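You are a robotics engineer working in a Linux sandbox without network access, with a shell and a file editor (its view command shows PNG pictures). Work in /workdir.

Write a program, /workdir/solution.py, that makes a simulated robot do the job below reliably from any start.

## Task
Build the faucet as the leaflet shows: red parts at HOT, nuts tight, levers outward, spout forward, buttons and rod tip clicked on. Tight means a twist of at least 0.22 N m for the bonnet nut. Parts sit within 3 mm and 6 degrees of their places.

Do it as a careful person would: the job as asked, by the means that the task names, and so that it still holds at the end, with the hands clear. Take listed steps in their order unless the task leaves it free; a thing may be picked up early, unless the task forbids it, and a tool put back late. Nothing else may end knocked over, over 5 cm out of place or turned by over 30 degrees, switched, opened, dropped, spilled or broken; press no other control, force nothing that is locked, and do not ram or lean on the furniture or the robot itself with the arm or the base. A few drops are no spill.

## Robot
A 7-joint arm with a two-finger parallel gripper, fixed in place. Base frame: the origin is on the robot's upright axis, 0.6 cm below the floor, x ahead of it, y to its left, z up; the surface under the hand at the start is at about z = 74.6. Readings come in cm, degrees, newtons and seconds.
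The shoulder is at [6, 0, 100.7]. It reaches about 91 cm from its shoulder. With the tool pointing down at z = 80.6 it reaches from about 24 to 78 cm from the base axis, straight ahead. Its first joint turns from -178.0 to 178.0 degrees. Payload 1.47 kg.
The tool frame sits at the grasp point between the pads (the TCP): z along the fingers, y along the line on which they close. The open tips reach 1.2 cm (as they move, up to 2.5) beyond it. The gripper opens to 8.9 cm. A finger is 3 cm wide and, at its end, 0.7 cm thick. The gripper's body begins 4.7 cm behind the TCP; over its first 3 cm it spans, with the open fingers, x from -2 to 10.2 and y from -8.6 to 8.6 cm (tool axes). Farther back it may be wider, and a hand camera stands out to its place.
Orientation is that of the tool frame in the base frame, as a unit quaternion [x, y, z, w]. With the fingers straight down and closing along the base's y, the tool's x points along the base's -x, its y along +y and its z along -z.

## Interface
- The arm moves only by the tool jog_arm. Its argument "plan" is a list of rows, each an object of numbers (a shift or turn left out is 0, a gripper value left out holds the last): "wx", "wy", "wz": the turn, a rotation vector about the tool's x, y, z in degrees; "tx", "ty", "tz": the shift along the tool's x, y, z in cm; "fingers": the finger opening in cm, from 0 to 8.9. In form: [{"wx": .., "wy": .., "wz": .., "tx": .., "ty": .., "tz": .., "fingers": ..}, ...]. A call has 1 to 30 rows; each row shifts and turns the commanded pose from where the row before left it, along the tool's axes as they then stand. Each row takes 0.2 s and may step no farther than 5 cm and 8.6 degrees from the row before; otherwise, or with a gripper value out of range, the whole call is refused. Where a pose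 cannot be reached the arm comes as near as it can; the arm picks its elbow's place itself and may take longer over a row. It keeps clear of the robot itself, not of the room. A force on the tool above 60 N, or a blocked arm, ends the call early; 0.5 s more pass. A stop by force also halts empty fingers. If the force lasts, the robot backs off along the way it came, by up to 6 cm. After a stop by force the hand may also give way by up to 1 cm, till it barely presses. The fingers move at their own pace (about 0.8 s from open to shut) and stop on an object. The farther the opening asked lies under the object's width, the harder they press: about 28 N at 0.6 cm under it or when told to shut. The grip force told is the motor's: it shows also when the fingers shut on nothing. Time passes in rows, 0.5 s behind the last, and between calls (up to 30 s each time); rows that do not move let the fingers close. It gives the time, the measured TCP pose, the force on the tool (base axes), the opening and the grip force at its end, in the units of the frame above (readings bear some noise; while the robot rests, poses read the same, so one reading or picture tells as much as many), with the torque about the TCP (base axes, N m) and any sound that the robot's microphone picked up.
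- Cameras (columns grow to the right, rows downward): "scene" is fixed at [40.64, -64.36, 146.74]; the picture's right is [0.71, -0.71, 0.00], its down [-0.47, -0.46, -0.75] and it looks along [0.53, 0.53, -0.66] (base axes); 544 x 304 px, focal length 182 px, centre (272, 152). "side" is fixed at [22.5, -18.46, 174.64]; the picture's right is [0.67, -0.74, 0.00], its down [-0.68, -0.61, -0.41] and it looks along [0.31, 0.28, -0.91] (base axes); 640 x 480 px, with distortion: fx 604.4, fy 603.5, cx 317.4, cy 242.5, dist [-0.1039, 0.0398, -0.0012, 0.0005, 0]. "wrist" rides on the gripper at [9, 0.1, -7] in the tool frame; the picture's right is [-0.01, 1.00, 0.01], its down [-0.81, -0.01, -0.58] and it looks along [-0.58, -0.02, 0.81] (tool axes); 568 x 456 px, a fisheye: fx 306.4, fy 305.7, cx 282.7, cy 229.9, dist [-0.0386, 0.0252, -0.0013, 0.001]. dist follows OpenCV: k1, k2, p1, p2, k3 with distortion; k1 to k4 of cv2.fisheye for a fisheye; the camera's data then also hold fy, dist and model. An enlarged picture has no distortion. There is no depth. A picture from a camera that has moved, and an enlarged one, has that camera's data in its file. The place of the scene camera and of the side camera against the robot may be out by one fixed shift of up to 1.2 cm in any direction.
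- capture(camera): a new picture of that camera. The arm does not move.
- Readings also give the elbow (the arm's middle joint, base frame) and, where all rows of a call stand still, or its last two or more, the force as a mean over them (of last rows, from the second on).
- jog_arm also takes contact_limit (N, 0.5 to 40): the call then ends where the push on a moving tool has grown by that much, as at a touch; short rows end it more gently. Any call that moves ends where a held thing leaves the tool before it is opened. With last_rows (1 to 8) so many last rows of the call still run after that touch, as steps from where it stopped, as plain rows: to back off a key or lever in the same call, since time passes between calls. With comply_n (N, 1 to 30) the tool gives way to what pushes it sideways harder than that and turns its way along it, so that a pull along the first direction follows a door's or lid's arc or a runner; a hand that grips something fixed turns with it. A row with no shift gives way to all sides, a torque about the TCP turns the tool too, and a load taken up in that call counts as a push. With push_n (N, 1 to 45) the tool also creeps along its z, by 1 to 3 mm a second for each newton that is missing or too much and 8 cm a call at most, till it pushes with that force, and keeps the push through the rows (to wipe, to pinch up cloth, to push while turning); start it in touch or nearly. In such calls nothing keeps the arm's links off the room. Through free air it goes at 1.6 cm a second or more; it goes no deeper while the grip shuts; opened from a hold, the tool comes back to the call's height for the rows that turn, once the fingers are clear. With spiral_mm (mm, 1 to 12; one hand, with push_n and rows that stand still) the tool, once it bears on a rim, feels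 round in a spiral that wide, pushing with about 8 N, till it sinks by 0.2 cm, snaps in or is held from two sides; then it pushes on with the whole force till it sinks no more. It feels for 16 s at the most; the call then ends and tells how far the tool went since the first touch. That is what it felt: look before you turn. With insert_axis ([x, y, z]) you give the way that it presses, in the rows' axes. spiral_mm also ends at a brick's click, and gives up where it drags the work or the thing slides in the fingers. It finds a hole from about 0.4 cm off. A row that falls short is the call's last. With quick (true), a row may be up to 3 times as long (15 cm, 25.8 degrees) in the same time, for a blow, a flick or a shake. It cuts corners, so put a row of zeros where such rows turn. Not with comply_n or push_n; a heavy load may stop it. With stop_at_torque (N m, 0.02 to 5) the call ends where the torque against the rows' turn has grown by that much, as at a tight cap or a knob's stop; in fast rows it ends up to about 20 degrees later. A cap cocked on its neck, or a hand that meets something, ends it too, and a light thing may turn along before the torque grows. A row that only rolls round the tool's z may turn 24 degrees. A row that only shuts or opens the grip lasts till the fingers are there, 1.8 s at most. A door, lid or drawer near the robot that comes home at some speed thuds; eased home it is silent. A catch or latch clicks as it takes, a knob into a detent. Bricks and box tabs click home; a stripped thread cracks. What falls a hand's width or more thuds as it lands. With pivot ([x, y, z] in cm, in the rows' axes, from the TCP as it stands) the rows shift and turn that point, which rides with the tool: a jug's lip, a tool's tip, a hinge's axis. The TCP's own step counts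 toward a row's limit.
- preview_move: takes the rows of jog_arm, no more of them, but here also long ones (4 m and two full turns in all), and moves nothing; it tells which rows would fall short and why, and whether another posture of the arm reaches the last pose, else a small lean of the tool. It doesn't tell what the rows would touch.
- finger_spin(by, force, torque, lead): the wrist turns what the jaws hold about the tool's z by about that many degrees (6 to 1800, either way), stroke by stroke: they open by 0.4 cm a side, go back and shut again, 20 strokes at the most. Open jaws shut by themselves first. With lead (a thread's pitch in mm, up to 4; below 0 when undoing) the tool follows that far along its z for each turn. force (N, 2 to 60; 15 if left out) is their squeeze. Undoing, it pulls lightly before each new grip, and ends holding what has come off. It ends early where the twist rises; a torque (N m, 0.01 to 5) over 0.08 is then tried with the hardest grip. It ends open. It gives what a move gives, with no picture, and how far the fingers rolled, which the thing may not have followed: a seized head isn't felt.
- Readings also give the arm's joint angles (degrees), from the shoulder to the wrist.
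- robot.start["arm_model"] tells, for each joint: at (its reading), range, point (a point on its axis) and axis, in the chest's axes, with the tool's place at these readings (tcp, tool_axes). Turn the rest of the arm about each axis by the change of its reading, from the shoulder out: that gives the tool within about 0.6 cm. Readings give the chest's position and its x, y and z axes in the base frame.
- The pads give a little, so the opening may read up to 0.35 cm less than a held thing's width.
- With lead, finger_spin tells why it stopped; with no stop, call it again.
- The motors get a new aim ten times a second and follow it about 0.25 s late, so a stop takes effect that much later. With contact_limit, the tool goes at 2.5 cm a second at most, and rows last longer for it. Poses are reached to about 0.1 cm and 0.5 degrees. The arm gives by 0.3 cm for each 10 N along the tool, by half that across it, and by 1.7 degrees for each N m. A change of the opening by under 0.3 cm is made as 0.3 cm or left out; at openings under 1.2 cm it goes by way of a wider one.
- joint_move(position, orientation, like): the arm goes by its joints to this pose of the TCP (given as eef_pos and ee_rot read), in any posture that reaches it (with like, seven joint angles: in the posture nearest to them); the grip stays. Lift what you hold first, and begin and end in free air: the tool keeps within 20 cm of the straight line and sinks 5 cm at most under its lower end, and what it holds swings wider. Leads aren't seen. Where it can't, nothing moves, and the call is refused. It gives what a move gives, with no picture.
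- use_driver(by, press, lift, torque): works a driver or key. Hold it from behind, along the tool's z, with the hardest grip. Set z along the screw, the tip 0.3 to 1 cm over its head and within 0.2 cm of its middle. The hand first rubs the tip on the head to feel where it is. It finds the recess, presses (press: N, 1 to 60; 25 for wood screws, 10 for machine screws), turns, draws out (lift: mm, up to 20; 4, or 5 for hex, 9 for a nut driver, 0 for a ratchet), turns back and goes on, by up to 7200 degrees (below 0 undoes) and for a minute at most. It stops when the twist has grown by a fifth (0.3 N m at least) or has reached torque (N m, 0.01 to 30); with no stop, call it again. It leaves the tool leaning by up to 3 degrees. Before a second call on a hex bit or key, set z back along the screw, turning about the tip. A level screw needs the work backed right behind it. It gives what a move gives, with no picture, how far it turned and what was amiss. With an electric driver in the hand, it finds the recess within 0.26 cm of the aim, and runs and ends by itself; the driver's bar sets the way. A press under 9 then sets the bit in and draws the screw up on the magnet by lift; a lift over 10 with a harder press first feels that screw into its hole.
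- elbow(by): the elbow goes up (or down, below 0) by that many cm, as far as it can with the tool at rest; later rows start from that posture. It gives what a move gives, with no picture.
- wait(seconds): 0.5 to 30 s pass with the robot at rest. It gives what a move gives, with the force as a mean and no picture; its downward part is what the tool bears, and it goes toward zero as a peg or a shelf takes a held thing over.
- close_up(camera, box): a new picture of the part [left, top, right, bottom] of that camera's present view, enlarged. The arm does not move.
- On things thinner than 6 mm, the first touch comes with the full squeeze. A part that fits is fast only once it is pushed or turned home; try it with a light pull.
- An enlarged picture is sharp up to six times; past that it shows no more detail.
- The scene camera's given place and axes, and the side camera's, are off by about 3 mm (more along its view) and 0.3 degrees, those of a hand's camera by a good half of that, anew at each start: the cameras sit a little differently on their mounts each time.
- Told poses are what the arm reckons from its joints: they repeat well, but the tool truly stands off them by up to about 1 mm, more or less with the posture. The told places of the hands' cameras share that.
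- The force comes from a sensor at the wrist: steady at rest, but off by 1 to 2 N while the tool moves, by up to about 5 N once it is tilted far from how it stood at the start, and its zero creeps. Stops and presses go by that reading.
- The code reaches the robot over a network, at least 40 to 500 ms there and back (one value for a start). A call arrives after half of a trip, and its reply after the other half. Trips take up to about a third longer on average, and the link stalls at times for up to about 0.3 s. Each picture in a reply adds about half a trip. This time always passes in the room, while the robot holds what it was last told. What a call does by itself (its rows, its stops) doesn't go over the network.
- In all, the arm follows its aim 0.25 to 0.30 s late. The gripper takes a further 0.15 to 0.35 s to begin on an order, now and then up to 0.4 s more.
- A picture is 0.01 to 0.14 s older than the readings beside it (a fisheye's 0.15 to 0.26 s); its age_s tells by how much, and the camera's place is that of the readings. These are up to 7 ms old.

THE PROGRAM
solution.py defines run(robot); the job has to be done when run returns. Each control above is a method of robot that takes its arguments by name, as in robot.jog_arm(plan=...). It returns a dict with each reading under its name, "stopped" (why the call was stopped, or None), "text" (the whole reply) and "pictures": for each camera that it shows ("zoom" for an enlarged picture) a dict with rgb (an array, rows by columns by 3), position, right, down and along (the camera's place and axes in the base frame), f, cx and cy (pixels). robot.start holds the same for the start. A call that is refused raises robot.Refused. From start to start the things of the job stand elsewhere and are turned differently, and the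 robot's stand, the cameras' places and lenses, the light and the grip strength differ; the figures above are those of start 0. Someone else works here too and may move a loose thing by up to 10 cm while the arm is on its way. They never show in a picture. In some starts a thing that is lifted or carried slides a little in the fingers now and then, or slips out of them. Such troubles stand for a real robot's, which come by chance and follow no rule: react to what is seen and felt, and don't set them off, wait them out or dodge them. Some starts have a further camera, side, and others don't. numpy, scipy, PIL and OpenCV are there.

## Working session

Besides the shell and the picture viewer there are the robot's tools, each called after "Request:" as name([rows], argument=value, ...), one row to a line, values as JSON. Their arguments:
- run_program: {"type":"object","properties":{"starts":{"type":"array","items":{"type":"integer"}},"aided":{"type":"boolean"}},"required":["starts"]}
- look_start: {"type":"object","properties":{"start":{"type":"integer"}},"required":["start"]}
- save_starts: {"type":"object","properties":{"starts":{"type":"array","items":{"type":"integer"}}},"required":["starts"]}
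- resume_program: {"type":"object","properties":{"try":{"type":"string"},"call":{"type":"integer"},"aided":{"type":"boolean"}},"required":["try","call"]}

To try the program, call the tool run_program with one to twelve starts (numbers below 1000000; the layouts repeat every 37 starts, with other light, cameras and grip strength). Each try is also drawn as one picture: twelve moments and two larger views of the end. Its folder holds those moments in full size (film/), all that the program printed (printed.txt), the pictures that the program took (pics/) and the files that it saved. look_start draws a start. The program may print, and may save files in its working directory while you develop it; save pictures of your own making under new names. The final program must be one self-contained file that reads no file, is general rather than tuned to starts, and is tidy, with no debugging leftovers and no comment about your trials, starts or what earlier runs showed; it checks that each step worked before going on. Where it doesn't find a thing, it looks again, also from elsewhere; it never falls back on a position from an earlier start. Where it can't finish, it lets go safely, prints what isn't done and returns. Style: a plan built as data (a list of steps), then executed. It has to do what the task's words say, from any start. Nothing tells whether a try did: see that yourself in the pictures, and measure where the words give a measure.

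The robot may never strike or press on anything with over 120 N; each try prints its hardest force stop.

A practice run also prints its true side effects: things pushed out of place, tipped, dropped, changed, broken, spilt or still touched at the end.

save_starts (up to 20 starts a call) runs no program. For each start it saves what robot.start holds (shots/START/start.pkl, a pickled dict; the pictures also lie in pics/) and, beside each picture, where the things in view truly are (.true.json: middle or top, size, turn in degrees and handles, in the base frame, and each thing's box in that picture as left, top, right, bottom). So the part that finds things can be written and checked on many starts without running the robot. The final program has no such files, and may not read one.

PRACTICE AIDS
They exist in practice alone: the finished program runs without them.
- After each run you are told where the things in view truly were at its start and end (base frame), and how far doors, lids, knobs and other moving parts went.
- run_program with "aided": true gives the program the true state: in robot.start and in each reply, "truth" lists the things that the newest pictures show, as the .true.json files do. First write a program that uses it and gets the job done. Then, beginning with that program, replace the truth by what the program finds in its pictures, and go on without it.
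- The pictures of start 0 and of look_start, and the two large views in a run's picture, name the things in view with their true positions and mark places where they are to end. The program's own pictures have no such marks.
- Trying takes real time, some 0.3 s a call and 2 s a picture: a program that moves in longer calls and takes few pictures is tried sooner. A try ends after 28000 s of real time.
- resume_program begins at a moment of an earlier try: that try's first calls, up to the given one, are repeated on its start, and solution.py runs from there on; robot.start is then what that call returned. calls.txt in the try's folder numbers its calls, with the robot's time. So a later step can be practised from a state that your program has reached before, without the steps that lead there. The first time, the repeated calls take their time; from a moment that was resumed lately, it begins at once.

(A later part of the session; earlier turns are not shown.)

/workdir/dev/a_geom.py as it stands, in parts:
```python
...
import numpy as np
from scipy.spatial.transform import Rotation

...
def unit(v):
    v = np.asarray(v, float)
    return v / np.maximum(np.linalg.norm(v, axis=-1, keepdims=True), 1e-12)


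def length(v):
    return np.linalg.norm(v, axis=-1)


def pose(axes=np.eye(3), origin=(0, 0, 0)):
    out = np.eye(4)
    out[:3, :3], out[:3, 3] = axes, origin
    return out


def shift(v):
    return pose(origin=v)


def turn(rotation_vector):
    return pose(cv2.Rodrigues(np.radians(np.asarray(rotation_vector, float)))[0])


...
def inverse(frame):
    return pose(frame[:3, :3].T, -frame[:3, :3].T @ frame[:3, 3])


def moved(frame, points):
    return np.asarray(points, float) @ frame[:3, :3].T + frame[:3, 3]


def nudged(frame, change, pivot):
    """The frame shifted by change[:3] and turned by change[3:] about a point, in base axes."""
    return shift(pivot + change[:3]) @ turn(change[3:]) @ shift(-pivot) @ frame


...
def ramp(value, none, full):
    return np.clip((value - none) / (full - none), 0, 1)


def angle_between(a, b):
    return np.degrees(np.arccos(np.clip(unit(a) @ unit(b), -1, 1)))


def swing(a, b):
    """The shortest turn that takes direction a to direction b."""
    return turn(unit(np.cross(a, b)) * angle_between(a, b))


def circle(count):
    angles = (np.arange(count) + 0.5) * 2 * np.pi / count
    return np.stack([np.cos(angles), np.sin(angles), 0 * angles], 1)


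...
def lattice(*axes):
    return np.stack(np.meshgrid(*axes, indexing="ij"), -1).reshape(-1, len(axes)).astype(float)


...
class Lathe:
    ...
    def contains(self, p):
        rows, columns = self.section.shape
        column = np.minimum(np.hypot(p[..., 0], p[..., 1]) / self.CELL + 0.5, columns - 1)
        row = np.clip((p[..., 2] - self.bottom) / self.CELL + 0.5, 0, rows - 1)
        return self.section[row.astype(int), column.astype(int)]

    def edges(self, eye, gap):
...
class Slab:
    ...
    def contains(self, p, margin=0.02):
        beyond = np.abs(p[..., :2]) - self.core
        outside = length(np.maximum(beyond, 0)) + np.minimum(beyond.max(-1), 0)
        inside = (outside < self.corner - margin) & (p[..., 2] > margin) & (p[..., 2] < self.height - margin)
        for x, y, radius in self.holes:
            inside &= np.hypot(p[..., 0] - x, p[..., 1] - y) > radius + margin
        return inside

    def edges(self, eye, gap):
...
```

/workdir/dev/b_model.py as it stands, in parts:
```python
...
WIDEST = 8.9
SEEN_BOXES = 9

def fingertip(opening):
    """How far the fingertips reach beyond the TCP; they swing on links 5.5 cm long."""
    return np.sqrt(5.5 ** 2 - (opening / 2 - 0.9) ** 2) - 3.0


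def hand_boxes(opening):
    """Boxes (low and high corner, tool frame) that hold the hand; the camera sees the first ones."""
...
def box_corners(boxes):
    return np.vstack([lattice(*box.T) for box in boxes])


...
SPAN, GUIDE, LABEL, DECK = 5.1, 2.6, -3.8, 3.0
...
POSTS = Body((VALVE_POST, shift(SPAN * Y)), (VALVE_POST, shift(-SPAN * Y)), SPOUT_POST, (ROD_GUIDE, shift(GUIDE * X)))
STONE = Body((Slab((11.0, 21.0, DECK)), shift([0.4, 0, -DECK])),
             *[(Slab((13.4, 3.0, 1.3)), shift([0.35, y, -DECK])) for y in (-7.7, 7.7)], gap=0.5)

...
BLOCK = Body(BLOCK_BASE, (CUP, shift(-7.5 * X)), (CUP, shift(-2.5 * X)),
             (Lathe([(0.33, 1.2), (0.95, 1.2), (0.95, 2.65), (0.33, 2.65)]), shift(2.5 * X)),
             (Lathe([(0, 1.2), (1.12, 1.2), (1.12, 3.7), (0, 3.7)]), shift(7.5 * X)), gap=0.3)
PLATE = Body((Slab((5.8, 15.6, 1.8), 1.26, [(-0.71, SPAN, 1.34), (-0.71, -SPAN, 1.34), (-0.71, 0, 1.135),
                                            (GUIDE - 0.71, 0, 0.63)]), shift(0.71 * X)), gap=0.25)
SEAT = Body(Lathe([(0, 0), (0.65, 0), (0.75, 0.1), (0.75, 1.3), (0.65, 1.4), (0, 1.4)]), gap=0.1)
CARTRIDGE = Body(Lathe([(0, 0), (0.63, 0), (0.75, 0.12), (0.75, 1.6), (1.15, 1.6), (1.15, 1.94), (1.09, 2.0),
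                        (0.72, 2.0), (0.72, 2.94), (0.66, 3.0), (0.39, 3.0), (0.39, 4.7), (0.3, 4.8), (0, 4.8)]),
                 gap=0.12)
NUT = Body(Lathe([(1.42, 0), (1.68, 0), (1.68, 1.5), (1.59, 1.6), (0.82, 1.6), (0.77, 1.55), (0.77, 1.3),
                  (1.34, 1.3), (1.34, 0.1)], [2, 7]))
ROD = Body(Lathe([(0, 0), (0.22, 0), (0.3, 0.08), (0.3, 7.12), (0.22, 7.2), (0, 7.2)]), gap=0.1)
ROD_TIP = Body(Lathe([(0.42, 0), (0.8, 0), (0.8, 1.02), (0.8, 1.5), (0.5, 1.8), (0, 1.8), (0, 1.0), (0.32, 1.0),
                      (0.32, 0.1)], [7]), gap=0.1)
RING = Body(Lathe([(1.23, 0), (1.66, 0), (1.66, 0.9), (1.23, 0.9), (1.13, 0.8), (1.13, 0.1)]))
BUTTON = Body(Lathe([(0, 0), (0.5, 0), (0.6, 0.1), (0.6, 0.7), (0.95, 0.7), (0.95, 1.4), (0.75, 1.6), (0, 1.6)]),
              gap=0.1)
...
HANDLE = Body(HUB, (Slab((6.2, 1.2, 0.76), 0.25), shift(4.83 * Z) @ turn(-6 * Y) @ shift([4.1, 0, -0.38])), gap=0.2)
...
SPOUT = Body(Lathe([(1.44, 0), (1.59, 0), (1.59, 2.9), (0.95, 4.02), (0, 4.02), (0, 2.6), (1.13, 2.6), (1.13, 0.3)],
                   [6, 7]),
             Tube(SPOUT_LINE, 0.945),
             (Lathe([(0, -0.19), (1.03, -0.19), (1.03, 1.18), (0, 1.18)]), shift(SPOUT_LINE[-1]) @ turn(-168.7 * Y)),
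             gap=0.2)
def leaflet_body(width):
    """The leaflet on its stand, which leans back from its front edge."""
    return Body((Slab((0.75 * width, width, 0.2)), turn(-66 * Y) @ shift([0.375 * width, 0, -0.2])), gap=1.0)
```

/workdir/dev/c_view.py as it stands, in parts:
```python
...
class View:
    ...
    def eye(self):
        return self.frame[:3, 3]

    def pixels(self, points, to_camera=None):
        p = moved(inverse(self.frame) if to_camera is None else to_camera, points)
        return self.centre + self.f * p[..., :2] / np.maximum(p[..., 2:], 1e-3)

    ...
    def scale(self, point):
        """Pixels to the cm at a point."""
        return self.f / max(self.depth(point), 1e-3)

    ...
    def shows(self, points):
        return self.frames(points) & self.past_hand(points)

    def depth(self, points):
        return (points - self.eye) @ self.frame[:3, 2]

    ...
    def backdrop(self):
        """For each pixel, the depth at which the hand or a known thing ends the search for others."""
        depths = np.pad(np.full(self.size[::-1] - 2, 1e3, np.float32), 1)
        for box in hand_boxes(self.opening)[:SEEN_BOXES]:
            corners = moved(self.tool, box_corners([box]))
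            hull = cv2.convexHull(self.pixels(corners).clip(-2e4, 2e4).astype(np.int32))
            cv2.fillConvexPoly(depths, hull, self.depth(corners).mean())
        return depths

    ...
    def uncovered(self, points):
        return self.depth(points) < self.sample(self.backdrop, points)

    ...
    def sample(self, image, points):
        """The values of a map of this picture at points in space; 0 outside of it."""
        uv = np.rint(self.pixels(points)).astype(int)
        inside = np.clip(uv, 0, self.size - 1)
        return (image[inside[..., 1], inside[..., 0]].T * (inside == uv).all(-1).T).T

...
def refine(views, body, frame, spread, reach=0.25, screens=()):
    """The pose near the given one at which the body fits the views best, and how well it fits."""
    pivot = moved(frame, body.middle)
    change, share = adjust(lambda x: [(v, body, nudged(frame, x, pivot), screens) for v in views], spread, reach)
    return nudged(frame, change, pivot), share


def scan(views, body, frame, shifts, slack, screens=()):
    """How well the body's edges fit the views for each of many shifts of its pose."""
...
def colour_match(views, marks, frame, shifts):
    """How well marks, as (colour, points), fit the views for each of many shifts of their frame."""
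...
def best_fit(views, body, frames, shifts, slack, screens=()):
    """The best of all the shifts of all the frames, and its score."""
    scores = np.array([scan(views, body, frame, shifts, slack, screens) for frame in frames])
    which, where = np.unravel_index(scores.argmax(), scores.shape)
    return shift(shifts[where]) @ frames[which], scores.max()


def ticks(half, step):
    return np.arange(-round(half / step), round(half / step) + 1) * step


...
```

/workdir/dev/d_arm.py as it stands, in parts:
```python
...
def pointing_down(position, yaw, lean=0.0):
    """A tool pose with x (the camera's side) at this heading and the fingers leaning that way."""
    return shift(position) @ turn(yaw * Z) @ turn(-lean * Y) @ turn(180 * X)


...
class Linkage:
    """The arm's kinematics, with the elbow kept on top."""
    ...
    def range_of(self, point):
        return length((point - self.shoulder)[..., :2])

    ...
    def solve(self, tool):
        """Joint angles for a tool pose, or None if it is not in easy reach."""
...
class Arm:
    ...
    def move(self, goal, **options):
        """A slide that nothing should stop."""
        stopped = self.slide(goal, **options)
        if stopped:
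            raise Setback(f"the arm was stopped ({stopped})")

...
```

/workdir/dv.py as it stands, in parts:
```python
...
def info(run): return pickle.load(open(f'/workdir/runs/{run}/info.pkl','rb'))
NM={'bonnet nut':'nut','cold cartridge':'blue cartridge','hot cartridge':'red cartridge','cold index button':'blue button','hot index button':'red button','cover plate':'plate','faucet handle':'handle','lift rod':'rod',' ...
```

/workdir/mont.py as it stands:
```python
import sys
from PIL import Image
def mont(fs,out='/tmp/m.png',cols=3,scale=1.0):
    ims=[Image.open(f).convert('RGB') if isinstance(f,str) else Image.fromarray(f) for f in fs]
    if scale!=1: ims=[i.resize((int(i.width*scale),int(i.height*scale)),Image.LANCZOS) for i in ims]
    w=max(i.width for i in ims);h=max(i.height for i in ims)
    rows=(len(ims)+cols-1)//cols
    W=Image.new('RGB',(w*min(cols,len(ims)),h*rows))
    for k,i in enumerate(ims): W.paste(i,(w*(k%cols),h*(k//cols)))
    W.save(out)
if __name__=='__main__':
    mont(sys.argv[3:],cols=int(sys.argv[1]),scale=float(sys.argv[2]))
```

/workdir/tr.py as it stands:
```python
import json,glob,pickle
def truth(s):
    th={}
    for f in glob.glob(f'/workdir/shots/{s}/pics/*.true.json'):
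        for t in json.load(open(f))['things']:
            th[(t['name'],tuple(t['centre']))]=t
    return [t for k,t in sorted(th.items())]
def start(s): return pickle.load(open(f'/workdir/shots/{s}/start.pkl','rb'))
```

```bash
cd /workdir && cat > dev/f_bench.py <<'E'
# ---------------------------------------------------------------- the kinds of things

Grasp = namedtuple("Grasp", "frame width cost")
LEANS = (0, 15, -15, 30, -30, 45, -45)


def pinches(centre, depth, width, spins=(0,), leans=LEANS, offsets=(0, 0.6, -0.6, 1.1, -1.1), cost=0.0, at=np.eye(4)):
    """Tool poses in a thing's frame that close across its z axis, with the fingertips past a centre."""
    return [Grasp(at @ pointing_down(centre, spin, lean) @ shift([offset, 0, depth - fingertip(width)]), width,
                  cost + abs(abs(lean) - abs(leans[0])) / 20 + 2 * offset ** 2)
            for spin in spins for lean in leans for offset in offsets]


class Kind:
    """A sort of thing: its shape, its telling colours and the least score that finds it.

    ups are the directions of its frame that point up as it rests. A lathed thing is the same all
    round its z axis.
    """

    def __init__(self, name, body, marks=(), least=0.0, grasps=(), count=1, lathed=True, ups=(Z,)):
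        self.name, self.body, self.marks, self.least = name, body, marks, least
        self.grasps = sorted(grasps, key=lambda grasp: grasp.cost)
        self.count, self.lathed, self.ups = count, lathed, unit(ups)

    def rests(self, up):
        """Its poses on a level surface with this side up, all round, with its middle over the origin."""
        tilt = turn(180 * X) if up[2] < -0.99 else swing(up, Z)
        skin = moved(tilt, self.body.skin)
        anchor = skin[length((skin - skin.mean(0))[:, :2]).argmin()]
        count = 1 if self.lathed and abs(up[2]) > 0.99 else int(np.clip(8 * self.body.radius, 16, 60))
        return [turn(360 * k / count * Z) @ shift([-anchor[0], -anchor[1], -skin[:, 2].min()]) @ tilt
                for k in range(count)]

    def alike(self, frame):
        """The poses in which it lies just as in this one."""
        return [frame @ turn(spin * Z) for spin in (range(0, 360, 15) if self.lathed else [0])]


def hoop(radius, z):
    return circle(6) * radius + z * Z


PLATE_GRASPS = [grasp for y in (0, 2.5, -2.5, 5, -5, 6.3, -6.3) for grasp in
                pinches([0.71, y, 1.0], 0.6, 5.8, (90, -90), (0, 10, -10), [0], abs(y) / 2)]
HANDLE_GRASPS = (pinches(2.9 * Z, 1.0, 4.3, (0, 180), offsets=[0])
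                 + pinches(2.9 * Z, 1.0, 4.3, (30, -30, 150, -150), offsets=[0], cost=0.5)
                 + pinches([3.6, 0, 5.2], 0.7, 1.2, (0, 180), offsets=[0], cost=4))
SPOUT_GRASPS = (pinches(6.4 * Z, 0.65, 1.9, (90, -90), (55, -55, 45, -45, 65, -65), (0, 0.5, -0.5, 0.8, -0.8))
                + pinches([-4, 0, 11.16], 0.9, 1.9, (0, 180), [0], [0])
                + [grasp for angle in (0, 40, 80, 120) for grasp in
                   pinches([4, 0, 0], 0.65, 1.9, (90, -90), (90, -90, 75, -75, 105, -105), (0, 0.7, -0.7), angle / 60,
                           shift([-4, 0, 7.16]) @ turn(-angle * Y))])

KINDS = {kind.name: kind for kind in [
    Kind("block", BLOCK, [("warm", lattice(ticks(9, 4.5), (-2.2, 2.2), [1.2]))], 0.27, lathed=False),
    Kind("cover plate", PLATE, [], 0.3, PLATE_GRASPS, lathed=False),
    Kind("handle", HANDLE, [], 0.26, HANDLE_GRASPS, 2, lathed=False),
    Kind("spout", SPOUT, [], 0.2, SPOUT_GRASPS, lathed=False, ups=[(0.035, 1, -0.06), (0.035, -1, -0.06)]),
    Kind("nut", NUT, [("brass", hoop(1.25, 1.5))], 0.25, pinches(0.9 * Z, 0.5, 3.36), 2),
    Kind("ring", RING, [("pale", hoop(1.4, 0.85))], 0.22, pinches(0.5 * Z, 0.3, 3.32)),
    *[Kind(f"{colour} cartridge", CARTRIDGE, [(colour, hoop(0.8, 1.9)), ("brass", hoop(0.1, 4.7))], 0.16,
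           pinches(2.6 * Z, 0.4, 1.46) + pinches(1.8 * Z, 0.7, 2.3, cost=0.5)) for colour in ("red", "blue")],
    *[Kind(f"{colour} button", BUTTON, [(colour, hoop(0.45, 1.3))], 0.25,
           pinches(1.05 * Z, 0.6, 1.9) + pinches(1.05 * Z, 0.3, 1.9, cost=0.5)) for colour in ("red", "blue")],
    Kind("seat", SEAT, [("dark", hoop(0.35, 1.1))], 0.3,
         pinches(0.85 * Z, 0.5, 1.5) + pinches(1.05 * Z, 0.3, 1.5, cost=0.5), 2),
    Kind("rod tip", ROD_TIP, [("steel", hoop(0.25, 1.7))], 0.22, pinches(0.9 * Z, 0.5, 1.6)),
    Kind("rod", ROD, [], 0.22, pinches(6.4 * Z, 0.7, 0.6)),
]}
# Large things are looked for first; the kinds of one group may be taken for each other.
RIVALS = [list(KINDS.values())[a:b] for a, b in ((0, 1), (1, 2), (2, 3), (3, 4), (4, 10), (10, 13))]


class Thing:
    def __init__(self, kind, frame):
        self.kind, self.frame, self.score = kind, frame, 0.0

    @property
    def skin(self):
        return moved(self.frame, self.kind.body.skin)

    @property
    def middle(self):
        return moved(self.frame, self.kind.body.middle)

    def cover(self, views):
        """Keeps other things from being found in or behind this one."""
        points = self.skin[self.kind.body.skin[:, 2] > 1.3] if self.kind.body is BLOCK else self.skin
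        for view in views:
            view.cover(points, max(0.25, self.kind.body.gap))

    def settle(self, views):
        """Moves the pose of this resting thing to where it best fits the views."""
        body, frame, middle = self.kind.body, self.frame, self.middle
        views = facing(views, middle)
        swivel = 0 if self.kind.lathed and abs(frame[2, 2]) > 0.99 else 15 / body.radius
        tilt = 4.0 if body in (SPOUT, PLATE) else 0
        shifts = lattice(ticks(0.45, 0.15), ticks(0.45, 0.15), ticks(0.1 * tilt, 0.4))
        for step in [swivel * Z] + ([tilt * X, tilt * Y, swivel * Z] if tilt else []):
            frames = [nudged(frame, np.r_[0, 0, 0, k * step], middle) for k in ticks(2 * step.any(), 1)]
            frame, _ = best_fit(views, body, frames, shifts, 0.15)
        spread = [0.3, 0.3, 0.03 + 0.1 * tilt, tilt, tilt, swivel]
        self.frame, _ = refine(views, body, frame, spread, 0.15 + 0.03 * tilt)
        return self

    def rate(self, views):
        """Scores how well its edges and colours fit the views."""
        views, here = facing(views, self.middle), np.zeros((1, 3))
        self.score = (scan(views, self.kind.body, self.frame, here, 0.1)
                      * colour_match(views, self.kind.marks, self.frame, here) ** 0.5)[0]
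        return self.score


def facing(views, point, most=4):
    """The views that show a point best."""
    showing = [view for view in views if view.frames(point, -view.scale(point))]
    return sorted(showing, key=lambda view: np.abs(view.pixels(point) / view.size - 0.5).max())[:most]


# ---------------------------------------------------------------- the table

class Bench:
    """What is known of the table and of the things on it."""

    CELL, HALF = 0.4, 76.0

    def __init__(self, faucet):
        self.faucet, self.level = faucet, faucet[2, 3] - DECK
        steps = ticks(self.HALF, self.CELL)
        self.cells = (lattice(steps, steps, [-DECK]) + faucet[:3, 3]).reshape(len(steps), -1, 3)
        self.posts = Thing(Kind("posts", POSTS, lathed=False), faucet)
        self.fixed, self.loose = [Thing(Kind("stone", STONE), faucet), self.posts], []
        self.table = None
        self.last_seen = {}

    def index(self, points):
        steps = np.rint((points[..., :2] - self.cells[0, 0, :2]) / self.CELL).astype(int).clip(0, len(self.cells) - 1)
        return steps[..., 0], steps[..., 1]

    def depth_in(self, region):
        """How far each cell lies inside a region."""
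        return self.CELL * cv2.distanceTransform(np.uint8(region), cv2.DIST_L2, 5)

    def around(self, point, radius):
        return length((self.cells - point)[..., :2]) < radius

    def largest(self, region, neck):
        """The largest piece of a region, without what is narrower than the neck."""
        _, labels = cv2.connectedComponents(np.uint8(self.depth_in(region) > neck / 2))
        return self.depth_in(labels != 1 + np.bincount(labels.ravel(), minlength=2)[1:].argmax()) <= neck / 2

    def heights(self):
        """For each cell, how high over the table the things there stand."""
        points = np.vstack([thing.skin for thing in self.fixed + self.loose])
        grid = np.zeros(self.cells.shape[:2], np.float32)
        np.maximum.at(grid, self.index(points), points[:, 2] - self.level)
        return grid

    def all_of(self, kind):
        return [thing for thing in self.loose if thing.kind is kind]

    def missing(self, kind):
        return sum(thing.kind is kind for thing in self.fixed + self.loose) < kind.count

    def chart(self, views):
        """Finds the free part of the table top, and the leaflet, by the table's colour."""
        near = moved(self.faucet, circle(60) * 17 - DECK * Z)
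        colour = np.median(np.vstack([v.sample(v.chroma, near)[v.shows(near)] for v in views]), 0)
        alike = 0.035 + 0.25 * length(colour)
        bare = np.any([v.sample(length(v.chroma - colour) < alike, self.cells) for v in views], 0)
        seen = np.any([v.frames(self.cells) for v in views], 0)
        hull = cv2.convexHull(cv2.findNonZero(np.uint8(self.largest(bare, 2))))
        self.table = cv2.fillConvexPoly(np.zeros(bare.shape, np.uint8), hull, 1) > 0
        local = moved(inverse(self.faucet), self.cells)
        sheet = local[self.largest(self.table & seen & ~bare & (local[..., 0] > 8), 7)]
        if len(sheet) * self.CELL ** 2 > 100:
            self.add_leaflet(sheet)

    def add_leaflet(self, sheet):
        """Stands the leaflet on the straight front edge of these points of the faucet's frame."""
        def front(yaw, depth):
            points = moved(turn(-yaw * Z), sheet)
            return points[points[:, 0] < points[:, 0].min() + depth]

        yaw = max(ticks(40, 0.5), key=lambda angle: len(front(angle, 1.0)))
        low, high = front(yaw, 4.0).min(0), front(yaw, 4.0).max(0)
        frame = self.faucet @ turn(yaw * Z) @ shift([low[0], (low[1] + high[1]) / 2, -DECK])
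        self.fixed.append(Thing(Kind("leaflet", leaflet_body(high[1] - low[1])), frame))
        behind, aside, _ = np.moveaxis(moved(inverse(frame), self.cells), -1, 0)
        self.table &= (behind < 0) | (np.abs(aside) - (high[1] - low[1]) / 2 > 0.4 * behind)

    def grounded(self, points):
        """The points, set down on the table, the block or the deck."""
        points = np.column_stack([points[:, :2], np.full(len(points), self.level)])
        for thing in self.fixed + self.loose:
            if thing.kind.body in (STONE, BLOCK):
                slab, frame = thing.kind.body.solids[0]
                points[slab.contains(moved(inverse(thing.frame @ frame), points + 0.5 * Z)), 2] += slab.height
        return points

    def busy(self, views, region):
        """The cells of a region over which, at some height, the views agree in showing edges."""
        layers = self.cells[region] + np.array([0.8, 2.4, 4.0, 5.5])[:, None, None] * Z
        shown, edgy = 0, 0
        for view in views:
            seen = view.uncovered(layers)
            near = view.sample(view.from_edges, layers) * view.depth(layers) < 1.1 * view.f
            shown, edgy = shown + seen, edgy + (seen & near)
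        grid = np.zeros(region.shape, bool)
        grid[region] = ((edgy > 0) & (edgy >= 0.75 * shown)).any(0)
        return grid

    def guesses(self, views, kind, up, busy, region):
        """The likeliest poses in a region of a kind with one side up."""
        body, scored = kind.body, []
        stride = 2 if body.radius > 4 else 1
        spots = self.grounded(self.cells[::stride, ::stride][(busy & region)[::stride, ::stride]])
        for rest in kind.rests(up):
            footprint = moved(rest, body.skin[::len(body.skin) // 24])
            shifts = spots[busy[self.index(spots[:, None] + footprint)].mean(1) > 0.85]
            patches = np.round(shifts[:, :2] / 8) @ [1, 1000]
            for patch in np.unique(patches):
                group = shifts[patches == patch]
                centre = group.mean(0)
                frame, near = shift(centre) @ rest, facing(views, centre)
                scores = (scan(near, body, frame, group - centre, 0.55 * stride * self.CELL)
                          * colour_match(near, kind.marks, frame, group - centre) ** 0.5)
                scored += [(scores[k], shift(group[k]) @ rest)
                           for k in np.flatnonzero(scores > max(0.17, 0.6 * scores.max()))]
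        kept = []
        for _, frame in sorted(scored, key=lambda guess: -guess[0]):
            if len(kept) < kind.count + 2 and all(body.apart(frame, other) > 1.5 for other in kept):
                kept.append(frame)
        return kept

    def accept(self, views, things):
        """Takes those of these rival things as found that fit the views best, and well enough."""
        while True:
            things = [t for t in things if self.missing(t.kind) and t.rate(views) > t.kind.least]
            if not things:
                return
            things.sort(key=lambda thing: thing.score)
            self.loose.append(things.pop())
            self.loose[-1].cover(views)

    def update(self, views, region):
        """Checks the known things of a region against new views, and looks there for the missing ones."""
        due = [t for t in self.loose if region[self.index(t.middle)]
               and max(view.shows(t.skin[::9]).mean() for view in views) > 0.7]
        self.loose = [thing for thing in self.loose if thing not in due]
        for thing in self.fixed + self.loose:
            thing.cover(views)
        for rivals in RIVALS:
            self.accept(views, [thing.settle(views) for thing in due if thing.kind in rivals])
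        self.last_seen.update({thing.kind: thing.middle for thing in due if thing not in self.loose})
        inner, busy = region & (self.depth_in(self.table) > 0.8), self.table & (self.depth_in(~region) < 11)
        for rivals in RIVALS:
            if any(map(self.missing, rivals)):
                busy = self.busy(views, busy)
                self.accept(views, [Thing(kind, frame).settle(views) for kind in filter(self.missing, rivals)
                                    for up in kind.ups for frame in self.guesses(views, kind, up, busy, inner)])


E
cat > dev/g_grasp.py <<'E'
# ---------------------------------------------------------------- choosing a grasp

Stance = namedtuple("Stance", "cost frame opening blockers")
Move = namedtuple("Move", "cost grasp start goal")
NO_STANCE = Stance(np.inf, None, 0.0, [])


def hand_gaps(points, opening):
    """How far points of the tool frame lie from the hand as it comes in along its axis.

    Gaps to the hand's body count a quarter of those to the fingers.
    """
    low, high = np.moveaxis(hand_boxes(opening), 1, 0)
    beyond = np.maximum(np.maximum(low - 6 * Z - points[:, None], points[:, None] - high), 0)
    return (length(beyond) / np.where(np.arange(len(low)) < FINGER_BOXES, 1, 4)).min(1)


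class Surroundings:
    """What the hand and a thing that it holds may run into. Loose parts can be cleared away, unless kept."""

    TOUCH, ROOMY, BLOCKER = 0.1, 0.7, 12.0

    def __init__(self, linkage, bench, thing, kept=()):
        self.linkage, self.level, self.body = linkage, bench.level, thing.kind.body
        self.things = [other for other in bench.fixed + bench.loose if other is not thing]
        self.movable = np.array([t in bench.loose and t not in kept and bool(t.kind.grasps) for t in self.things])
        clouds = [self.shaft(other) for other in self.things]
        self.points = np.vstack(clouds)
        self.owners = np.repeat(np.arange(len(clouds)), [len(cloud) for cloud in clouds])

    def shaft(self, thing):
        """Points on a thing and under its overhangs."""
        skin = thing.skin
        if thing.kind.body not in (SPOUT, HANDLE):
            return skin
        under = np.vstack([skin[k::7] - k * Z for k in range(1, 9)])
        return np.vstack([skin, under[under[:, 2] > self.level]])

    def above(self, frame):
        """Which of the movable things overhang the thing in this pose."""
        middle = moved(frame, self.body.middle)
        near = self.movable[self.owners] & (self.points[:, 2] > middle[2])
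        apart, _ = cKDTree(moved(frame, self.body.skin)[:, :2]).query(self.points[near, :2], distance_upper_bound=0.18)
        return np.bincount(self.owners[near][np.isfinite(apart)], minlength=len(self.things)) > 3

    def stance(self, frame, grasp):
        """What it costs to have the hand in this grasp on the thing in this pose."""
        tool = frame @ grasp.frame
        heights = moved(tool, box_corners(hand_boxes(grasp.width)))[:, 2] - self.level
        if heights.min() < 0.2 or heights[8 * FINGER_BOXES:].min() < 1.2:
            return NO_STANCE
        angles = self.linkage.solve(shift(3 * Z) @ tool)
        if angles is None:
            return NO_STANCE
        points = moved(inverse(tool), self.points)
        near = (np.abs(points - [3, 0, -17]) < [12, 12, 20.5]).all(1)
        points, owners, own = points[near], self.owners[near], moved(inverse(grasp.frame), self.body.skin[::2])
        best = NO_STANCE
        for play in (0.8, 0.5, 0.25):
            opening = grasp.width + 2 * play
            gaps = np.full(len(self.things), self.ROOMY)
            np.minimum.at(gaps, owners, hand_gaps(points, opening))
            touched = gaps < self.TOUCH
            least = gaps[~(touched & self.movable)].min(initial=hand_gaps(own, opening).min())
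            cost = 4 * ramp(least, self.ROOMY, self.TOUCH) ** 2 + self.BLOCKER * touched.sum() + (angles[6] / 200) ** 2
            if least < self.TOUCH and play < 0.3:
                return NO_STANCE
            if least >= self.TOUCH and cost < best.cost:
                best = Stance(cost, frame, opening, [self.things[k] for k in np.flatnonzero(touched)])
        return best

    def best_stance(self, frames, grasp):
        return min((self.stance(frame, grasp) for frame in frames), key=lambda stance: stance.cost)

    def best_move(self, grasps, starts, goals):
        """The cheapest way to take the thing from one of the starts to one of the goals, or None."""
        best = Move(np.inf, None, None, None)
        for grasp in grasps:
            if grasp.cost + 1.5 > best.cost:
                break
            goal = self.best_stance(goals, grasp)
            if grasp.cost + goal.cost < best.cost:
                start = self.best_stance(starts, grasp)
                if grasp.cost + goal.cost + start.cost < best.cost:
                    best = Move(grasp.cost + goal.cost + start.cost, grasp, start, goal)
        return best if best.grasp else None

    def blockers(self, move):
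        """The things that have to be cleared away for a move."""
        overhanging = np.flatnonzero(self.above(move.start.frame) | self.above(move.goal.frame))
        return [self.things[k] for k in overhanging] + move.start.blockers + move.goal.blockers


E
python3 - <<'E'
p='/workdir/dev/a_geom.py'; s=open(p).read()
s=s.replace("from scipy.spatial.transform","from scipy.spatial import cKDTree\nfrom scipy.spatial.transform")
open(p,'w').write(s)
p='/workdir/dev/b_model.py'; s=open(p).read()
s=s.replace("SEEN_BOXES = 9","FINGER_BOXES, SEEN_BOXES = 8, 9").replace("for y in (-7.7, 7.7)], gap=0.5)","for y in (-7.7, 7.7)], gap=0.35)")
s=s.replace('''    return np.vstack([lattice(*box.T) for box in boxes])''','''    return np.where(lattice(*[(0, 1)] * 3), boxes[:, 1:], boxes[:, :1]).reshape(-1, 3)''')
open(p,'w').write(s)
p='/workdir/dev/c_view.py'; s=open(p).read()
s=s.replace("box_corners([box])","box_corners(box[None])")
open(p,'w').write(s)
E
cat > /tmp/t4.py <<'E'
from dv import *
import tr
ST=[('cover plate',(0,0,0),0,0),*[('seat',(0,y,1.2),0,3.6) for y in (SPAN,-SPAN)],('red cartridge',(0,SPAN,2.6),0,2.6),('blue cartridge',(0,-SPAN,2.6),0,2.6),*[('nut',(0,y,3.4),0,4) for y in (SPAN,-SPAN)],('rod',(GUIDE,0,0),0,0),('rod tip',(GUIDE,0,6.2),0,6.35),('ring',(0,0,1.8),0,1.9),('spout',(0,0,2.7),0,2.7),('handle',(0,SPAN,1.9),90,1.9),('handle',(0,-SPAN,1.9),-90,1.9),('red button',(0,SPAN,7.5),0,7.65),('blue button',(0,-SPAN,7.5),0,7.65)]
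for s in map(int,sys.argv[1:]):
    F,L,tab,lf=pickle.load(open(f'/tmp/bench{s}.pkl','rb'))
    B=Bench(F); B.table=tab; B.fixed+=[Thing(Kind('leaflet',leaflet_body(w)),f) for f,w in lf]
    B.loose=[Thing(KINDS[{'plate':'cover plate'}.get(n,n)],f) for n,f,_ in L]; link=Linkage(tr.start(s)); out=[]
    for n,p,yaw,rel in ST:
        t0=time.time(); k=KINDS[n]; t=B.all_of(k)[0]; S=Surroundings(link,B,t)
        m=S.best_move(k.grasps,k.alike(t.frame),k.alike(F@shift([*p[:2],rel])@turn(yaw*Z)))
        if m is None: out.append(f'{n} NONE r{link.range_of(t.middle):.0f} {time.time()-t0:.0f}s')
        else: out.append(f"{n} {m.grasp.cost:.1f}+{m.start.cost:.1f}+{m.goal.cost:.1f} l{angle_between(m.grasp.frame[:3,2],-Z):.0f} {''.join('/'+b.kind.name for b in S.blockers(m))} {time.time()-t0:.0f}s")
        B.loose.remove(t); t.frame=F@shift(p)@turn(yaw*Z); B.fixed.append(t)
    print(s,' | '.join(out))
E
export OMP_NUM_THREADS=1; (./py /tmp/t4.py 0 2 3 4 5 > /tmp/o1 2>&1 &  ./py /tmp/t4.py 7 8 9 10 11 > /tmp/o2 2>&1; wait); cat /tmp/o1 /tmp/o2
```

```text
0 cover plate 2.5+2.4+0.8 l0  1s | seat 0.5+0.0+0.3 l0  0s | seat 0.5+0.0+0.3 l0  0s | red cartridge 0.0+0.1+0.1 l0  0s | blue cartridge 0.0+0.1+0.1 l0  0s | nut 0.0+0.0+0.1 l0  0s | nut 0.0+1.0+0.2 l0  0s | rod 0.0+0.0+0.0 l0  0s | rod tip 0.0+0.0+0.0 l0  0s | ring NONE r62 15s | spout NONE r57 2s | handle 4.0+0.1+0.1 l0  1s | handle 4.0+0.1+0.2 l0  1s | red button 0.0+0.0+0.1 l0  0s | blue button 0.0+0.0+0.2 l0  0s
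2 cover plate 2.5+0.1+0.9 l0  0s | seat 0.5+0.0+0.3 l0  0s | seat 0.5+0.0+0.3 l0  0s | red cartridge 0.7+0.4+0.1 l0  0s | blue cartridge 0.0+0.1+0.1 l0  0s | nut 0.0+0.0+0.1 l0  0s | nut 0.0+0.0+0.2 l0  0s | rod 0.0+0.0+0.0 l0  0s | rod tip 0.0+0.0+0.0 l0  0s | ring NONE r51 12s | spout NONE r60 2s | handle NONE r80 1s | handle 1.2+2.8+3.2 l15  1s | red button 0.0+0.0+0.1 l0  0s | blue button 0.0+0.0+0.2 l0  0s
3 cover plate 0.0+0.2+3.0 l0  0s | seat 0.5+0.0+0.3 l0  0s | seat 0.5+0.0+0.3 l0  0s | red cartridge 0.0+0.1+0.1 l0  0s | blue cartridge 0.7+1.8+0.1 l0  3s | nut 0.0+0.0+0.2 l0  0s | nut 0.0+0.0+0.2 l0  0s | rod 0.0+0.0+0.0 l0  0s | rod tip 0.0+0.0+0.0 l0  0s | ring NONE r60 13s | spout NONE r51 2s | handle 4.0+0.3+0.1 l0  1s | handle 4.0+0.2+0.2 l0  1s | red button 0.0+0.0+0.2 l0  0s | blue button 0.0+0.0+0.2 l0  0s
4 cover plate 0.0+0.1+3.0 l0  0s | seat 0.5+0.0+0.3 l0  1s | seat 0.5+0.0+0.3 l0  0s | red cartridge 0.0+0.1+0.1 l0  0s | blue cartridge 0.0+0.1+0.1 l0  0s | nut 0.0+0.0+0.2 l0  0s | nut 0.0+0.0+0.2 l0  0s | rod 0.0+0.0+0.0 l0  0s | rod tip 0.0+0.0+0.0 l0  0s | ring NONE r59 13s | spout NONE r56 2s | handle 4.0+0.2+0.1 l0  1s | handle 5.5+0.5+0.2 l30  1s | red button 0.0+0.0+0.1 l0  0s | blue button 1.2+0.2+0.0 l15  6s
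5 cover plate 0.0+0.0+3.0 l0  0s | seat 0.5+0.2+0.3 l0  1s | seat 0.5+0.0+0.3 l0  0s | red cartridge 0.0+0.1+0.1 l0  0s | blue cartridge 0.0+0.1+0.1 l0  0s | nut 0.0+0.1+0.2 l0  1s | nut 0.0+0.0+0.2 l0  0s | rod 0.0+0.0+0.0 l0  0s | rod tip 0.0+0.5+0.0 l0  0s | ring NONE r38 12s | spout NONE r83 2s | handle 4.0+0.5+0.1 l0  1s | handle 4.0+0.0+0.2 l0  1s | red button 0.0+0.0+0.2 l0  0s | blue button 1.2+0.0+0.3 l15  1s
7 cover plate 0.0+0.5+3.0 l0 /handle 0s | seat 0.5+0.0+0.3 l0  0s | seat 0.5+0.0+0.3 l0  0s | red cartridge 0.8+1.0+0.2 l15  1s | blue cartridge 0.0+0.1+0.1 l0  0s | nut 0.0+0.0+0.2 l0  0s | nut 0.0+0.0+0.2 l0  0s | rod 0.0+0.0+0.0 l0  0s | rod tip 0.0+0.0+0.0 l0  0s | ring NONE r75 16s | spout NONE r80 2s | handle 0.8+3.0+2.5 l15  1s | handle NONE r61 1s | red button 1.2+1.6+0.0 l15  6s | blue button 0.0+0.0+0.2 l0  0s
8 cover plate 0.0+0.1+3.0 l0  0s | seat 0.5+0.0+0.3 l0  0s | seat 0.5+0.0+0.3 l0  0s | red cartridge 0.7+0.8+0.1 l0  1s | blue cartridge 0.8+0.2+0.2 l15  1s | nut 0.0+0.0+0.2 l0  0s | nut 0.0+0.0+0.2 l0  0s | rod 0.0+0.0+0.0 l0  0s | rod tip NONE r62 10s | ring NONE r72 12s | spout 1.0+1.3+3.6 l45  2s | handle 4.0+0.2+0.2 l0  1s | handle 1.2+2.6+2.5 l15  1s | red button 0.0+0.0+0.2 l0  0s | blue button 0.0+0.1+0.2 l0  1s
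9 cover plate 0.0+0.2+3.0 l0  0s | seat 0.5+0.4+0.3 l0  0s | seat 0.5+0.0+0.3 l0  0s | red cartridge 0.0+0.1+0.1 l0  0s | blue cartridge 0.0+0.1+0.1 l0  0s | nut 0.0+0.1+0.2 l0  0s | nut 0.0+0.0+0.2 l0  0s | rod 0.0+0.0+0.0 l0  0s | rod tip 0.0+0.0+0.0 l0  0s | ring NONE r46 11s | spout NONE r65 2s | handle NONE r80 1s | handle 4.0+0.6+0.2 l0  1s | red button 0.7+1.8+0.1 l0  3s | blue button 0.0+0.0+0.2 l0  1s
10 cover plate 0.0+0.6+3.0 l0 /handle 0s | seat 0.5+0.0+0.3 l0  0s | seat 0.5+0.0+0.3 l0  0s | red cartridge 0.0+0.1+0.1 l0  0s | blue cartridge 0.8+0.2+0.2 l15  0s | nut 0.0+0.0+0.2 l0  0s | nut 0.0+0.0+0.2 l0  0s | rod 0.8+0.0+0.0 l15  0s | rod tip 0.0+0.0+0.0 l0  0s | ring NONE r53 13s | spout NONE r81 2s | handle NONE r70 1s | handle 1.2+3.5+3.3 l15  1s | red button 0.0+0.0+0.2 l0  0s | blue button 0.0+0.0+0.2 l0  0s
11 cover plate 0.0+0.1+3.0 l0  0s | seat 0.5+0.0+0.3 l0  0s | seat 0.5+0.0+0.3 l0  0s | red cartridge 0.0+0.1+0.1 l0  0s | blue cartridge 0.7+0.3+0.1 l0  0s | nut 0.0+0.0+0.2 l0  0s | nut 0.0+0.0+0.2 l0  0s | rod 0.0+0.0+0.0 l0  0s | rod tip 0.7+1.9+0.0 l0  2s | ring NONE r61 12s | spout NONE r73 2s | handle NONE r70 1s | handle 4.0+0.1+0.2 l0  1s | red button 1.2+0.5+0.3 l15  5s | blue button 1.2+0.4+0.0 l15  10s
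```

```bash
cd /workdir && python3 - <<'E'
p='/workdir/dev/g_grasp.py'; s=open(p).read()
a=s.index('    Gaps to the hand'); b=s.index('class Surroundings')
s=s[:a]+'''    Gaps to the hand's body count less than those to the fingers, as its shape is less well known.
    """
    low, high = np.moveaxis(hand_boxes(opening), 1, 0)
    low = low - 6 * Z
    squares = sum(np.maximum(np.abs(p - middle[:, None]) - half[:, None], 0) ** 2
                  for p, middle, half in zip(points.T, (high + low).T / 2, (high - low).T / 2))
    return np.sqrt(np.minimum(squares[:FINGER_BOXES].min(0), squares[FINGER_BOXES:].min(0) / 6))


'''+s[b:]
a=s.index('        angles = self.linkage.solve(shift(3'); b=s.index('    def best_stance')
s=s[:a]+'''        points = moved(inverse(tool), self.points)
        x, y, z = points.T
        near = (z < 3.3) & (np.abs(y) < 10) & (np.abs(x) < np.where(z < -1, 14, 2.3))
        points, owners, own = points[near], self.owners[near], moved(inverse(grasp.frame), self.body.skin[::3])
        best = NO_STANCE
        for play in (0.25, 0.5, 0.8):
            opening = grasp.width + 2 * play
            gaps = np.full(len(self.things), self.ROOMY)
            np.minimum.at(gaps, owners, hand_gaps(points, opening))
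            cleared = self.movable & (gaps < self.TOUCH)
            least = gaps[~cleared].min(initial=hand_gaps(own, opening).min())
            if least < self.TOUCH:
                break
            cost = 4 * ramp(least, self.ROOMY, self.TOUCH) ** 2 + self.BLOCKER * cleared.sum() + 0.8 - play
            if cost < best.cost:
                best = Stance(cost, frame, opening, [self.things[k] for k in np.flatnonzero(cleared)])
        angles = None if best is NO_STANCE else self.linkage.solve(shift(3 * Z) @ tool)
        return NO_STANCE if angles is None else best._replace(cost=best.cost + (angles[6] / 200) ** 2)

'''+s[b:]
open(p,'w').write(s)
p='/workdir/dev/f_bench.py'; s=open(p).read()
a=s.index('HANDLE_GRASPS ='); b=s.index('KINDS = {')
s=s[:a]+'''HANDLE_GRASPS = (pinches(3.0 * Z, 0.9, 4.3, (0, 180), offsets=[0])
                 + pinches(3.0 * Z, 0.9, 4.3, (35, -35, 145, -145), offsets=[0], cost=0.5)
                 + pinches([3.6, 0, 5.2], 0.7, 1.2, (0, 180), offsets=[0], cost=7))
SPOUT_GRASPS = [grasp for angles, leans, cost in (((12, 25), (50, -50, 40, -40, 60, -60), 1),
                                                  ((12, 50, 90, 130), (90, -90, 70, -70, 110, -110), 0), ([90], [0], 0))
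                for angle in angles
                for grasp in pinches(4 * X, 0.65, 1.9, (90, -90), leans, (0, 0.7, -0.7), cost + angle / 40,
                                     shift([-4, 0, 7.16]) @ turn(-angle * Y))]

'''+s[b:]
open(p,'w').write(s)
E
sed -i "s/('ring',(0,0,1.8),0,1.9)/('ring',(0,0,1.8),0,3.3)/" /tmp/t4.py
sed -i "s/    print(s,' | '.join(out))/    print(s,' | '.join(o for o in out if 'NONE' in o or o.split()[0] in ('ring','spout','handle')))/" /tmp/t4.py
export OMP_NUM_THREADS=1; (./py /tmp/t4.py 0 2 3 4 5 > /tmp/o1 2>&1 &  ./py /tmp/t4.py 7 8 9 10 11 > /tmp/o2 2>&1; wait); cat /tmp/o1 /tmp/o2
```

```text
0 ring 0.0+0.0+2.8 l0  0s | spout NONE r57 0s | handle 0.8+0.7+0.7 l15  0s | handle 0.8+0.7+0.7 l15  0s
2 ring 0.0+0.0+2.8 l0  0s | spout NONE r60 0s | handle NONE r80 0s | handle 1.2+0.9+3.8 l15  0s
3 ring 0.0+0.0+2.8 l0  0s | spout NONE r51 0s | handle 0.8+0.8+0.7 l15  0s | handle 0.8+0.7+0.7 l15  0s
4 ring 0.0+0.0+2.8 l0  0s | spout NONE r56 0s | handle 0.8+0.7+0.7 l15  0s | handle 1.2+1.7+0.8 l15  0s
5 ring 0.0+0.0+2.8 l0  0s | spout NONE r83 0s | handle 0.8+1.0+0.7 l15  0s | handle 1.2+0.9+0.8 l15  0s
7 ring 3.2+0.0+3.8 l15  1s | spout NONE r80 0s | handle 0.8+1.2+0.7 l15  0s | handle NONE r61 0s
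8 ring 3.2+0.3+3.6 l15 /spout 1s | spout 2.3+0.7+0.4 l51  0s | handle 0.8+0.7+0.7 l15  0s | handle 1.2+0.9+0.8 l15  0s
9 ring 0.0+0.0+2.8 l0  0s | spout NONE r65 0s | handle NONE r80 0s | handle 0.8+1.1+0.7 l15  0s
10 ring 0.0+0.0+2.8 l0  0s | spout NONE r81 0s | handle 7.8+0.0+3.7 l15  0s | handle 1.2+2.0+3.9 l15  0s
11 ring 0.0+0.0+2.8 l0  0s | spout NONE r73 0s | handle 7.8+0.0+3.7 l15  0s | handle 0.8+0.7+0.7 l15  0s
```

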